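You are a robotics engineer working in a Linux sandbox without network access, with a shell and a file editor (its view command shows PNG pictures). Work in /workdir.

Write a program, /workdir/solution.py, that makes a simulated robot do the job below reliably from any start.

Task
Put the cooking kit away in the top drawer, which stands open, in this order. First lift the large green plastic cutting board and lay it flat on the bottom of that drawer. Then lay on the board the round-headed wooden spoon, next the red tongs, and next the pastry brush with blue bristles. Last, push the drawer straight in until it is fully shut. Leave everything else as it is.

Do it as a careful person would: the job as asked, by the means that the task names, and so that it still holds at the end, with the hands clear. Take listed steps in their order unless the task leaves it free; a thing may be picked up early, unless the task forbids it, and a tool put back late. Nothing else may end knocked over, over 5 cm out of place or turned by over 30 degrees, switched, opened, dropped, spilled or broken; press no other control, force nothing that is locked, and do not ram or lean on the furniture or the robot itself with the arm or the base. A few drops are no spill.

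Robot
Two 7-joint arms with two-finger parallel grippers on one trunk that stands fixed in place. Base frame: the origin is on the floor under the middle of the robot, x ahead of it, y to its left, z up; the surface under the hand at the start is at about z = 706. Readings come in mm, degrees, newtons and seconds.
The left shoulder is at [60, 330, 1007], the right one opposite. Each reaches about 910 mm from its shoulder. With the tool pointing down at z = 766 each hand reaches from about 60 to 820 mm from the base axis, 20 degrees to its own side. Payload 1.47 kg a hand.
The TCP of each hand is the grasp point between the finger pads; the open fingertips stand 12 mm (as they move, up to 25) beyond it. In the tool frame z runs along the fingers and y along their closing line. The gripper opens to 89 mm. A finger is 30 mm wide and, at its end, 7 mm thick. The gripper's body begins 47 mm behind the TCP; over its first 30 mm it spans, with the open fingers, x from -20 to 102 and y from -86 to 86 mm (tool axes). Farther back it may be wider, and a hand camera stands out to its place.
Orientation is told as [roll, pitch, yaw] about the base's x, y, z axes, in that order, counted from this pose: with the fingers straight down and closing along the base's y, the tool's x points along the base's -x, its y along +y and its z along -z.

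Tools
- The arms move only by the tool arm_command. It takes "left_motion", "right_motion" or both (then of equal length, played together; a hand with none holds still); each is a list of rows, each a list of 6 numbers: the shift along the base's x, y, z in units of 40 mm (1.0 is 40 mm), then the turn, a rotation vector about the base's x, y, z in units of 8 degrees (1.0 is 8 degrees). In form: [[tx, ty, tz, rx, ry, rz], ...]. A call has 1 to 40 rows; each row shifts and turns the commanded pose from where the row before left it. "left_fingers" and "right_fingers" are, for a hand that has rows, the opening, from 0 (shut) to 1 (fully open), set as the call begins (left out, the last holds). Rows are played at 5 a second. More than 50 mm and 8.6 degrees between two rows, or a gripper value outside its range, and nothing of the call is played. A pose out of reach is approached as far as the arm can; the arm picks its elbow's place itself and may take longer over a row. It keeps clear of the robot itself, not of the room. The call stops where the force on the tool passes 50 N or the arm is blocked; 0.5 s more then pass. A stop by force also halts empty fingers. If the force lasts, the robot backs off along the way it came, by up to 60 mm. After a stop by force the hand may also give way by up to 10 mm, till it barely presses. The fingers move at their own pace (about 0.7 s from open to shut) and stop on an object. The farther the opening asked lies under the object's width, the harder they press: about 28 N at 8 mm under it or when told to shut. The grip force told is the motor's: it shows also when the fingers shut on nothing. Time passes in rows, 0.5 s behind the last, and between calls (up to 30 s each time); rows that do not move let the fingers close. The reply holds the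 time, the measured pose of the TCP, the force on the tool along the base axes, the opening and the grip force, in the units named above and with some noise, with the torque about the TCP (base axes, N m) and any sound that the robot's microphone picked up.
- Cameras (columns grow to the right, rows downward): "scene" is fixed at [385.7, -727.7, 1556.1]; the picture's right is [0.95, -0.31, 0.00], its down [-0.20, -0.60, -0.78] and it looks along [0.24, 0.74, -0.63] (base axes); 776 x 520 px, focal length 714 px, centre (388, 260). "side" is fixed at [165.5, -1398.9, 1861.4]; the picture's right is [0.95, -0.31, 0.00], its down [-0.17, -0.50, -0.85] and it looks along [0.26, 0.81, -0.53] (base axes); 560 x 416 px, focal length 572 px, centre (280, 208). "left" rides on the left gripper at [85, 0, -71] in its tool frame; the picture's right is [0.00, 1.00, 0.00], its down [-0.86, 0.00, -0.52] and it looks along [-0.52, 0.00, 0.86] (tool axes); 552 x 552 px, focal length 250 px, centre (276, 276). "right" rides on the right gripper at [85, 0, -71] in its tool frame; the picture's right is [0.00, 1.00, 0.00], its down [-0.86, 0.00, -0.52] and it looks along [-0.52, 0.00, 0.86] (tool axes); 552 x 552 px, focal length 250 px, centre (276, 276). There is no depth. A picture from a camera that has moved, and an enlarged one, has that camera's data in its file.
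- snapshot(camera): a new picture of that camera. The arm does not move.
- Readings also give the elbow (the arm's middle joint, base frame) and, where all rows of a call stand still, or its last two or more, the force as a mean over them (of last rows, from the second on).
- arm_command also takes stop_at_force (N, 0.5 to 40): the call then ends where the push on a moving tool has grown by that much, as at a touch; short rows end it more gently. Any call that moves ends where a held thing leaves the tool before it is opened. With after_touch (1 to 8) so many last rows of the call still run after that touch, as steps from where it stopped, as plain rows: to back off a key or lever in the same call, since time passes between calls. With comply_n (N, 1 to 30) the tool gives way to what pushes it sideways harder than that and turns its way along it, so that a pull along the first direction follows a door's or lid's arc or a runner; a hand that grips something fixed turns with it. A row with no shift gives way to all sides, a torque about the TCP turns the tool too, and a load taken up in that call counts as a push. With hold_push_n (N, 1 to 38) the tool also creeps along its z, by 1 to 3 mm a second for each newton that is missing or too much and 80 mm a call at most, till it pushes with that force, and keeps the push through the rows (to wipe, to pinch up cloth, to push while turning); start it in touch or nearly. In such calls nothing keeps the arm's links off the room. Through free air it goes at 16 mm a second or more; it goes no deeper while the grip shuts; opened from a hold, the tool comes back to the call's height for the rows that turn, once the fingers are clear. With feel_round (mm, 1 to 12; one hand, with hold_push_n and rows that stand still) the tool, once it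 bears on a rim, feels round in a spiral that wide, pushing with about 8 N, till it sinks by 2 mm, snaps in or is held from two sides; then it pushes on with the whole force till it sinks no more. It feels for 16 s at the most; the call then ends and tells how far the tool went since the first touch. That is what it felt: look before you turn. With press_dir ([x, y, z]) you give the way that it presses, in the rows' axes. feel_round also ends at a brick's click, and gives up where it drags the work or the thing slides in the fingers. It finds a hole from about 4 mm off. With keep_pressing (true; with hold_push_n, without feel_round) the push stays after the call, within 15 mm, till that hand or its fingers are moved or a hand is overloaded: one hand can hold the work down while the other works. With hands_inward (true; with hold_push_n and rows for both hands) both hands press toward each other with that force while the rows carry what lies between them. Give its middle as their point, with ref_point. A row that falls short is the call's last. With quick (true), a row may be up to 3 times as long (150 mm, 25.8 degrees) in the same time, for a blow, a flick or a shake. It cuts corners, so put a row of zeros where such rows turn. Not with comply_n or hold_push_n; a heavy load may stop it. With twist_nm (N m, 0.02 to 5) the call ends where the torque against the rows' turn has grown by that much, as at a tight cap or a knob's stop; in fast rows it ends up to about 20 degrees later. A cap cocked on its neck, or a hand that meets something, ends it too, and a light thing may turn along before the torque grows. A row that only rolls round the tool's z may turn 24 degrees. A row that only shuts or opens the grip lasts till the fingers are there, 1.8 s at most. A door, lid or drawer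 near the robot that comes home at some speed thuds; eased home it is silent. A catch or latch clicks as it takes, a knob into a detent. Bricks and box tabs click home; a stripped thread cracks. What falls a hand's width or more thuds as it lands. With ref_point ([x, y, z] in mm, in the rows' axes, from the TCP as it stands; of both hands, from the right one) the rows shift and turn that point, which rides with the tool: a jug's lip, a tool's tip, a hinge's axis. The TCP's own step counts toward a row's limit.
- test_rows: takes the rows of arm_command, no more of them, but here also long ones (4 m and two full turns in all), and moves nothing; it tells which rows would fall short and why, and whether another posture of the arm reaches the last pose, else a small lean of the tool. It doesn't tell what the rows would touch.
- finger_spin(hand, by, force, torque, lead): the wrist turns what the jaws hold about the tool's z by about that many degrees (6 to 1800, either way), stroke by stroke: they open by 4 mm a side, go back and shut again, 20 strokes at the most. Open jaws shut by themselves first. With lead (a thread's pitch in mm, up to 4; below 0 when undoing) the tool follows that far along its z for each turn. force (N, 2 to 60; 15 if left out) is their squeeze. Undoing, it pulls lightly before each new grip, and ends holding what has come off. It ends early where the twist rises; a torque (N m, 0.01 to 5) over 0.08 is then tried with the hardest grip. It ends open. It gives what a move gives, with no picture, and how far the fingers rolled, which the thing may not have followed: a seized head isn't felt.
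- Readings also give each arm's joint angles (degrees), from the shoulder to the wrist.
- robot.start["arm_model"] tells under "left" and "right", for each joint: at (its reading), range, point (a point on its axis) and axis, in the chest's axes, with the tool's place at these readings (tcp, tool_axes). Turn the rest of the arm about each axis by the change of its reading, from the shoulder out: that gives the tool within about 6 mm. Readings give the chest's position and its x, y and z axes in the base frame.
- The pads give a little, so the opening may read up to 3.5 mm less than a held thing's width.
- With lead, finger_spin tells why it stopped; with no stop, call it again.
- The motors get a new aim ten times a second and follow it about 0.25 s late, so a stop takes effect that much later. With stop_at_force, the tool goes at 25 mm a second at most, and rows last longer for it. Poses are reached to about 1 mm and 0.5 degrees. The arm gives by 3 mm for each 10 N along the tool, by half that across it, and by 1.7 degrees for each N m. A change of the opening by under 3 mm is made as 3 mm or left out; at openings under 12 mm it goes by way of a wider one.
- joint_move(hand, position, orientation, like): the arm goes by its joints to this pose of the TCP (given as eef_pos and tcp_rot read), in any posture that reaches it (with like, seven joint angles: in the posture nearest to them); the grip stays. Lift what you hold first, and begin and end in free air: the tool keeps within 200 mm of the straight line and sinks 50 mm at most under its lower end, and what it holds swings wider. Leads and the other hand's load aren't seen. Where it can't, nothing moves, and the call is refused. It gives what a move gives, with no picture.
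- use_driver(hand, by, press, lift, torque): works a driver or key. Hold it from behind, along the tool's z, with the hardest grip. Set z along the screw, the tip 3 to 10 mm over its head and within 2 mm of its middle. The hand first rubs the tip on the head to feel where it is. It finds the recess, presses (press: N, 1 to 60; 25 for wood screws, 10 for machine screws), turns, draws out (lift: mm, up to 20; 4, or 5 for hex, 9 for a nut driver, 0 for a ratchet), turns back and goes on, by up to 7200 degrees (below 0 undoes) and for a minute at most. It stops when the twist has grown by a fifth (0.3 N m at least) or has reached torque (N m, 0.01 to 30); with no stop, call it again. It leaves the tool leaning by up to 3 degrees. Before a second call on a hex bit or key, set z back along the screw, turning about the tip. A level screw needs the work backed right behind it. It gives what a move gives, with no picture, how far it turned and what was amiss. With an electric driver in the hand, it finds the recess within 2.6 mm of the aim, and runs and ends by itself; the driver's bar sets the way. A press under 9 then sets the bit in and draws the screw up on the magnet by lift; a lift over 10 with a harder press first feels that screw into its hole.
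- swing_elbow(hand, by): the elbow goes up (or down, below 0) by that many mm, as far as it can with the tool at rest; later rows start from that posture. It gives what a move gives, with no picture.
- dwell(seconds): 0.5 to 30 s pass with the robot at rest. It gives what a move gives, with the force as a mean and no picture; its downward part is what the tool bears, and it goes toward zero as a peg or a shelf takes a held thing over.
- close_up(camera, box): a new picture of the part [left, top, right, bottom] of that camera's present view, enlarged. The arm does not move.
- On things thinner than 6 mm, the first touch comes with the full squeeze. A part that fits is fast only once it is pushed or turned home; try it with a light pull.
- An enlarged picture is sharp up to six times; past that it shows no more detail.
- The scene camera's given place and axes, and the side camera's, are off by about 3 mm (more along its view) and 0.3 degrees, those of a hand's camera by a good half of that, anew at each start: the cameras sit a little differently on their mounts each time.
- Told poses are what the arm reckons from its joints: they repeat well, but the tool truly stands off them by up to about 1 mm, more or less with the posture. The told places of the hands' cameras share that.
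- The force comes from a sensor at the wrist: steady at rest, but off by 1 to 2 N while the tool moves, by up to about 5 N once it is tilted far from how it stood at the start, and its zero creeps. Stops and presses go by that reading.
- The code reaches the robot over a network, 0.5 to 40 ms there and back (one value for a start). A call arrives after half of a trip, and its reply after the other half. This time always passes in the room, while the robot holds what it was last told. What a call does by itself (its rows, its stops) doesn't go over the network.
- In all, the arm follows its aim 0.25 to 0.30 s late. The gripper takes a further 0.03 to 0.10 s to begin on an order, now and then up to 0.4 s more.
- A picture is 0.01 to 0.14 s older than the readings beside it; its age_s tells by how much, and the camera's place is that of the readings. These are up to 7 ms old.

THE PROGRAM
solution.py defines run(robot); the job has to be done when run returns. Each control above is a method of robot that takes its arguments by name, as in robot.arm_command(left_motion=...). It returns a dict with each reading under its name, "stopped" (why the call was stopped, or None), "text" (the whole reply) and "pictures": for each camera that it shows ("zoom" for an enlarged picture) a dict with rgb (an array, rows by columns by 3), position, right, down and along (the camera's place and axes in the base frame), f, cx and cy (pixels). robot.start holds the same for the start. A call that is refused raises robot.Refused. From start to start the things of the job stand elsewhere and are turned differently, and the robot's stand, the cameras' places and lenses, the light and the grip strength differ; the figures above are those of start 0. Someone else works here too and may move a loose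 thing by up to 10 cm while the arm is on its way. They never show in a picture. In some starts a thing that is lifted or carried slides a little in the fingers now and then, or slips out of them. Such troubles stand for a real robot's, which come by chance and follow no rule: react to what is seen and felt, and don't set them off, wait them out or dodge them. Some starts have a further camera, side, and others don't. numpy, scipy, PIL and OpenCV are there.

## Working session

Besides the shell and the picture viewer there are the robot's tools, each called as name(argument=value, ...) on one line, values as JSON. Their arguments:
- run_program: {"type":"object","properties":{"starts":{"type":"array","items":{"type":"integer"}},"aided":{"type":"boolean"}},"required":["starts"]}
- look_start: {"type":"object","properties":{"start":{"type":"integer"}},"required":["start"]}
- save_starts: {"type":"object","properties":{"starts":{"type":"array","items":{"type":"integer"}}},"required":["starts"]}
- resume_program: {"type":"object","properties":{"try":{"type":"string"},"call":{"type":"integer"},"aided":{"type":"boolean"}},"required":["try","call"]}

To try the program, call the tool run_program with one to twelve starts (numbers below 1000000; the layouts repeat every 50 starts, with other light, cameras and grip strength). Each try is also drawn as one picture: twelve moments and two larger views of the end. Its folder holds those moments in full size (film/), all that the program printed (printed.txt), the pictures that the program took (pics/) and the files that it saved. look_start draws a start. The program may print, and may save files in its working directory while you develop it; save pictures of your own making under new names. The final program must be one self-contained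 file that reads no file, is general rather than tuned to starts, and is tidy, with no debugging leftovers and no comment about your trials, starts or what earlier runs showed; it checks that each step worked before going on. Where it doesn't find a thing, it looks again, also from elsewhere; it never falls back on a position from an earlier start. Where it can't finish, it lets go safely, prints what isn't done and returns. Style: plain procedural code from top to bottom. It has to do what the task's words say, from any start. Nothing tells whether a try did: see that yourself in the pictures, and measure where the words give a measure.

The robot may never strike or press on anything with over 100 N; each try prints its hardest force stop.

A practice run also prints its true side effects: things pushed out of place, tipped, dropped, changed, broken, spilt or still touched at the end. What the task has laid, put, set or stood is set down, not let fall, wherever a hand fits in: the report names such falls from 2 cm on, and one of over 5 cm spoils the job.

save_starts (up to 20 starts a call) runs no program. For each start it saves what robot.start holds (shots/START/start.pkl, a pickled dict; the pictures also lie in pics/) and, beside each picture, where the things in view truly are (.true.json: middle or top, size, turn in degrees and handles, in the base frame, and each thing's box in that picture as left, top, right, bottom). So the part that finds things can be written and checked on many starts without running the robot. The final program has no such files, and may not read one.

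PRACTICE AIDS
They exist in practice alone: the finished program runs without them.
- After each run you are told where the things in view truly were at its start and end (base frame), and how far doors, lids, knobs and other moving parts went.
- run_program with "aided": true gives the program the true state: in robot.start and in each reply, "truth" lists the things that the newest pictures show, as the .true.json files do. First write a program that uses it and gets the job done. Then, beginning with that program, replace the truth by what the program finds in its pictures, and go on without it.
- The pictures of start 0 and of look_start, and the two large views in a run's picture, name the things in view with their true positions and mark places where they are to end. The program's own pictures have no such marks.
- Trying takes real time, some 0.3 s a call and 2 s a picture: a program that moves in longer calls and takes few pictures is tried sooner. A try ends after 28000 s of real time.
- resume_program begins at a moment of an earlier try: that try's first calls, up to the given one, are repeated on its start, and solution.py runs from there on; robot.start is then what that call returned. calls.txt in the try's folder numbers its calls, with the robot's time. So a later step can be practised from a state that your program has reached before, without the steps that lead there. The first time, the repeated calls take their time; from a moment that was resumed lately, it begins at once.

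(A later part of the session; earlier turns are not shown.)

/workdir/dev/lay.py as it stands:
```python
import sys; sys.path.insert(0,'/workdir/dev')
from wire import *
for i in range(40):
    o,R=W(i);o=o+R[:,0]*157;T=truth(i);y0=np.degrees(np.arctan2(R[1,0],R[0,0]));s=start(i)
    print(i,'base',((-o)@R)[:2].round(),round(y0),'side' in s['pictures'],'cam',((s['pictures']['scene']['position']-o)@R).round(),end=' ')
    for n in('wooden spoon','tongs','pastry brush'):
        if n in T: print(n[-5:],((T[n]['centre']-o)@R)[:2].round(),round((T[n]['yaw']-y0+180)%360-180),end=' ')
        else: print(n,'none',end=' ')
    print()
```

View /workdir/start0/pics/000_scene.png

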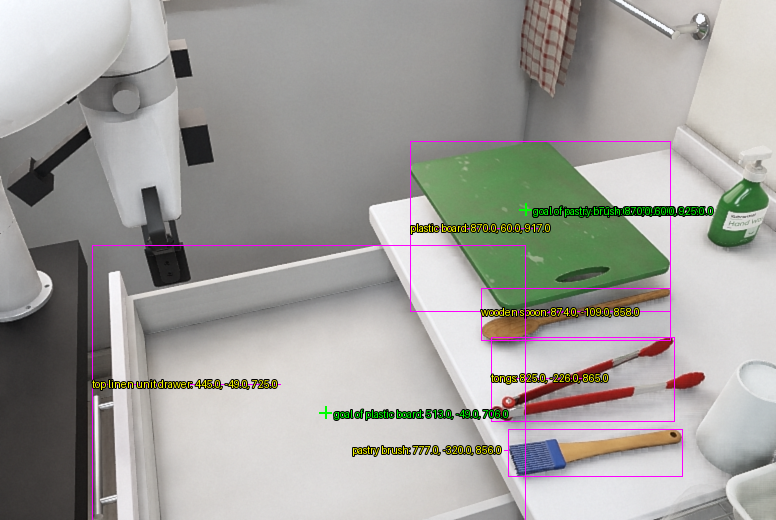

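```bash
cd /workdir/dev && OMP_NUM_THREADS=1 python3 lay.py; cat x4.py; cat tr.py cam.py wire.py; ls ../runs; ls ../runs/013_start2 | head -20
```

```text
0 base [-670.   49.] 0 True cam [-284. -679. 1556.] spoon [204. -60.] -180 tongs [ 155. -177.] 0 brush [ 107. -271.] 172 
1 base [-670.   -1.] 0 True cam [  27.  -44. 1879.] spoon [61. 50.] -93 tongs [ 155. -177.] 0 brush [  94. -322.] 178 
2 base [-670.   -1.] 0 True cam [ 135. -216. 1876.] spoon [ 220. -138.] -177 tongs [123. -59.] -179 brush [  79. -260.] 165 
3 base [-670.   -1.] 0 True cam [  29. -178. 1864.] spoon [122. -47.] 3 tongs [ 103. -123.] 0 brush [  96. -288.] 18 
4 base [-670. -251.] 0 True cam [ 265.   -6. 1858.] spoon [216. -69.] 13 tongs [ 155. -177.] 0 brush [  83. -327.] -175 
5 base [-670.  -51.] 0 True cam [  87.   26. 1851.] spoon [177. -76.] -176 tongs [ 155. -177.] 0 brush [ 120. -251.] 0 
6 base [-670.   49.] 0 True cam [-395. -157. 1794.] spoon [199. -66.] -176 tongs [ 112. -176.] 10 brush [ 120. -251.] 0 
7 base [-670.  149.] 0 True cam [  64.   26. 1855.] spoon [179. -81.] -8 tongs [ 145. -184.] -175 brush [ 120. -251.] 0 
8 base [-670.   49.] 0 True cam [ 146. -174. 1855.] spoon [203. -84.] 7 tongs [ 155. -176.] 0 brush [ 105. -276.] -155 
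9 base [-670.   49.] 0 True cam [ 158.   80. 1928.] spoon [148. -97.] 179 tongs [ 155. -177.] 0 brush [ 120. -251.] 0 
10 base [-670. -151.] 0 True cam [ 244. -178. 1815.] spoon [144. -38.] -178 tongs [ 215. -150.] 168 brush [  75. -262.] -17 
11 base [-670. -351.] -45 True cam [ 293.  -80. 1870.] spoon [272. -66.] -7 tongs [ 156. -177.] 0 brush [ 121. -251.] 0 
12 base [-670.  249.] 0 True cam [ 142.  233. 1875.] spoon [303. -46.] -177 tongs [ 155. -177.] 0 brush [ 120. -251.] 0 
13 base [-670.  249.] 0 True cam [ 303. -106. 1859.] spoon [309. -55.] 170 tongs [ 172. -156.] 4 brush [  82. -298.] -180 
14 base [-670.   99.] 0 True cam [-427.  -84. 1793.] spoon [177. -31.] -4 tongs [ 195. -147.] 14 brush [ 120. -251.] 0 
15 base [-670.   49.] 0 True cam [  62. -723. 1543.] spoon [ 213. -114.] -176 tongs [ 266. -208.] 179 brush [164. -34.] 8 
16 base [-720.   -1.] 0 True cam [ 106.   73. 1963.] spoon [383. -92.] -8 tongs [ 229. -201.] 176 brush [  80. -294.] 15 
17 base [-670.  -51.] 0 True cam [  69. -125. 1904.] spoon [256. -75.] -175 tongs [ 155. -177.] 0 brush [  97. -296.] 23 
18 base [-670.   49.] 0 True cam [ 251.  203. 2240.] spoon [410. -27.] 103 tongs [ 147. -189.] -176 brush [ 120. -251.] 0 
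19 base [-670.   49.] 0 True cam [  94. -355. 1849.] spoon [313. -27.] 2 tongs [ 212. -173.] 4 brush [ 120. -251.] 0 
20 base [-720. -301.] -45 True cam [  65.   -8. 1953.] spoon [ 190. -121.] 0 tongs [ 353. -203.] 178 brush [  76. -318.] -174 
21 base [-670.   49.] 0 True cam [-292.   33. 1854.] spoon [165. -48.] -169 tongs [ 120. -198.] -3 brush [  90. -303.] -175 
22 base [-670.   99.] 0 True cam [  90.  220. 1916.] spoon [394. -90.] 110 tongs [ 24. -75.] 93 brush [ 120. -251.] 0 
23 base [-670. -351.] -45 True cam [ -35. -886. 1419.] spoon [219. -42.] -177 tongs [ 288. -173.] -179 brush [ 121. -251.] 0 
24 base [-670.   49.] 0 True cam [-165. -594. 1708.] spoon [227. -62.] 170 tongs [ 155. -177.] 0 brush [  73. -286.] -155 
25 base [-670. -151.] 0 True cam [ 158.  -28. 1868.] spoon [203. -72.] -5 tongs [ 155. -176.] 0 brush [  87. -303.] 13 
26 base [-670.  -51.] 0 True cam [ 176.  174. 1826.] spoon [ 190. -121.] 0 tongs [ 155. -176.] 0 brush [ 105. -260.] -10 
27 base [-670.   49.] 0 True cam [  20. -220. 1828.] spoon [ 190. -121.] 0 tongs [ 155. -177.] 0 brush [129. -53.] -173 
28 base [-670.   49.] 0 True cam [-103. -112. 1943.] spoon [325. -53.] 8 tongs [ 318. -174.] 15 brush [  96. -303.] 162 
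29 base [-670.   49.] 0 True cam [ 152. -194. 1813.] spoon [ 182. -103.] 1 tongs [ 155. -177.] 0 brush [ 120. -251.] 0 
30 base [-720. -301.] -45 True cam [-185.  242. 1894.] spoon [164. -91.] -3 tongs [ 378. -220.] -8 brush [ 102. -211.] 14 
31 base [-670.   99.] 0 True cam [-137.  -34. 1864.] spoon [186. -84.] -178 tongs [ 155. -177.] 0 brush [ 120. -251.] 0 
32 base [-670.   49.] 0 True cam [  84. -195. 1832.] spoon [190. -62.] -175 tongs [  99. -152.] -5 brush [ 120. -251.] 0 
33 base [-720. -301.] -45 True cam [  32. -124. 1920.] spoon [ 296. -102.] 1 tongs [ 155. -176.] 0 brush [  94. -244.] -178 
34 base [-720. -101.] 0 True cam [ 145. -256. 1820.] spoon [169. -61.] -173 tongs [ 155. -177.] 0 brush [  79. -287.] -9 
35 base [-670.   49.] 0 True cam [  -84. -1010.  1765.] spoon [ 190. -121.] 0 tongs [251. -44.] 173 brush [  72. -254.] -17 
36 base [-670. -151.] 0 True cam [ 166.   26. 1855.] spoon [ 130. -107.] 177 tongs [ 128. -183.] 178 brush [  97. -294.] -157 
37 base [-670.  -51.] 0 True cam [ 277.   90. 1793.] spoon [150. -81.] -170 tongs [ 155. -176.] 0 brush [ 120. -251.] 0 
38 base [-670. -351.] -45 True cam [  51.   54. 1905.] spoon [356. -22.] -96 tongs [126. -92.] 149 brush [  95. -267.] 159 
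39 base [-670.  -51.] 0 True cam [ 104. -174. 1869.] spoon [195. -70.] 173 tongs [ 180. -219.] 2 brush [  81. -317.] 9 
def _run(robot):
    job=true_job(robot); h='right'
    for hand in HANDS: park(job,hand)
    sh=job['arms'][h]['shoulder']
    pl=true_place(job,'brush'); sp=true_place(job,'spoon'); axes=leaning(pl[3],60)
    grip=pose_at(placed(np.array([-88,0,2.5]),pl)-axes@[-15,0,tip_reach(12)],axes)
    P=workable(job,[dict(hand=h,course=[aloft(job,h,grip),shifted(grip,40*UP),grip],opening=36,cost=0)],surroundings(job))
    travel(job,P[0])
    move(job,h,[shifted(grip,20*UP)],opening=36,pace=25)
    move(job,h,[shifted(grip,-6*UP)],pace=4,touch=3)
    set_jaws(job,h,0); p=tool_pose(job,h); hold=np.linalg.inv(frame_of(pl))@p
    move(job,h,[shifted(p,[0,0,45])],pace=12)
    def by_tip(pt,yaw,pitch):
        A=turn('z',yaw)@turn('y',pitch); return pose_at(pt-A@[100,0,0],A)@hold
    for pitch,over,down in ((12,12,0),(20,12,-5),(20,35,-10),(12,25,-15)):
        sp=true_place(job,'spoon')
        xs=np.array([[x,0,13.] for x in range(-130,50,10)]); pts=placed(xs,sp); pt=pts[np.linalg.norm((pts-sh)[:,:2],axis=1).argmin()]
        yaw=bearing(pt-sh); d=heading(yaw); tip=pt+over*d-over*np.tan(np.radians(pitch))*UP
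        try:
            move(job,h,[by_tip(tip-100*d+40*UP,yaw,pitch),by_tip(tip+25*UP,yaw,pitch)],pace=20)
            move(job,h,[by_tip(tip+(down-5)*UP,yaw,pitch)],pace=4,touch=4)
            tru(job,'brush',hand=h); robot.snapshot(camera='right')
            move(job,h,[by_tip(tip+(down-5)*UP-70*d,yaw,pitch)],pace=5)
            tru(job,'brush',hand=h)
            move(job,h,[by_tip(tip+40*UP-70*d,yaw,pitch)],pace=15)
        except Setback as e: print('! x',e)
        print('!',pitch,over,down,round(np.linalg.norm((pt-sh)[:2])),true_place(job,'spoon')-sp)
import json,pickle,glob,sys
def truth(i):
    T={}
    for f in glob.glob(f'/workdir/shots/{i}/pics/*.true.json'):
        for t in json.load(open(f))['things']: T[t['name']]=t
    return T
def start(i): return pickle.load(open(f'/workdir/shots/{i}/start.pkl','rb'))
if __name__=='__main__':
  for i in map(int,sys.argv[1:]):
    s=start(i);T=truth(i);P=s['pictures']
    print(i,'side' in P,s['left_eef_pos'],s['right_eef_pos'],s['chest position'][2],P['scene']['position'],P['scene']['f'],P['left']['f'])
    for n,t in T.items():
        print('    ',n[-7:],*[t.get(k) for k in('centre','top','yaw','tilt','foot_top_z','axis','now') if k in t])
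import numpy as np, json, cv2
def load(png):
    c={k:np.array(v) if isinstance(v,list) else v for k,v in json.load(open(png[:-4]+'.json')).items()}
    c['rgb']=cv2.imread(png)[:,:,::-1].copy(); return c
def proj(c,P):
    d=np.asarray(P,float)-c['position']; z=d@c['along']
    return np.stack([c['cx']+c['f']*(d@c['right'])/z,c['cy']+c['f']*(d@c['down'])/z],-1)
def ray(c,uv):
    uv=np.asarray(uv,float)
    return c['along']+((uv[...,0:1]-c['cx'])*c['right']+(uv[...,1:2]-c['cy'])*c['down'])/c['f']
def onz(c,uv,z):
    r=ray(c,uv); return c['position']+r*((z-c['position'][2])/r[...,2:3])
def tri(obs):
    A=np.zeros((3,3));b=np.zeros(3)
    for c,uv in obs:
        r=ray(c,uv);r/=np.linalg.norm(r);M=np.eye(3)-np.outer(r,r);A+=M;b+=M@c['position']
    return np.linalg.solve(A,b)
def rect(c,z,x0,x1,y0,y1,res=1.):
    X,Y=np.meshgrid(np.arange(x0,x1,res),np.arange(y0,y1,res),indexing='ij')
    uv=proj(c,np.stack([X,Y,np.full_like(X,z)],-1)).astype(np.float32)-0.5
    return cv2.remap(c['rgb'],uv[...,0],uv[...,1],cv2.INTER_LINEAR)
def crop(png,box,k,out=None):
    im=cv2.imread(png)[box[1]:box[3],box[0]:box[2]]
    im=cv2.resize(im,None,fx=k,fy=k,interpolation=cv2.INTER_CUBIC)
    for x in range((box[0]+19)//20*20,box[2],20): cv2.putText(im,str(x),(int((x-box[0])*k),10),0,0.35,(0,0,255),1); cv2.line(im,(int((x-box[0])*k),0),(int((x-box[0])*k),16),(0,0,255))
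    for y in range((box[1]+19)//20*20,box[3],20): cv2.putText(im,str(y),(0,int((y-box[1])*k)),0,0.35,(0,0,255),1); cv2.line(im,(0,int((y-box[1])*k)),(26,int((y-box[1])*k)),(0,0,255))
    if out: cv2.imwrite(out,im)
    return im
import sys; sys.path.insert(0,'/workdir/dev')
from cam import *; from tr import *; from mont import mont
def seg():
    S=[]
    def box(x0,x1,y0,y1,z): S.extend([((x0,y0,z),(x1,y0,z)),((x1,y0,z),(x1,y1,z)),((x1,y1,z),(x0,y1,z)),((x0,y1,z),(x0,y0,z))])
    box(-286,-268,-298,298,816)
    box(-253,157,-253,253,786); box(-268,157,-268,268,786)
    box(157,750,-600,300,850)
    S.append(((-321,-96,744),(-321,96,744)))
    return np.array(S,float)
def W(i):
    t=truth(i)['top linen unit drawer inside']; a=np.radians(t['yaw']+90)
    return np.array([*t['top'][:2],0]),np.array([[np.cos(a),-np.sin(a),0],[np.sin(a),np.cos(a),0],[0,0,1]])
if __name__=='__main__':
  ims=[]
  for i,cn in((4,'left'),(4,'right'),(11,'left'),(16,'scene')):
    c=start(i)['pictures'][cn]; o,R=W(i); k=1.75 if cn!='scene' else 1.25
    im=cv2.resize(c['rgb'][:,:,::-1],None,fx=k,fy=k,interpolation=cv2.INTER_CUBIC)
    for a,b in seg():
        P=o+np.linspace(a,b,50)@R.T
        for u in proj(c,P)*k:
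            if abs(u).max()<3000: cv2.circle(im,(int(u[0]),int(u[1])),1,(0,0,255),-1)
    ims.append(im[:760])
  mont(ims,'v/a.png',2)
003_start0
004_start0
005_start0
006_start0
007_start0
008_start0
009_start0
010_start0
011_start0
012_start0
013_start1
013_start2
013_start3
013_start5
013_start6
013_start7
013_start8
013_start9
014_start5
015_start5
016_start5
017_start5
018_start2
018_start3
018_start5
018_start9
019_start5
020_start16
020_start18
calls.txt
film
film.png
pics
printed.txt
solution.py
```

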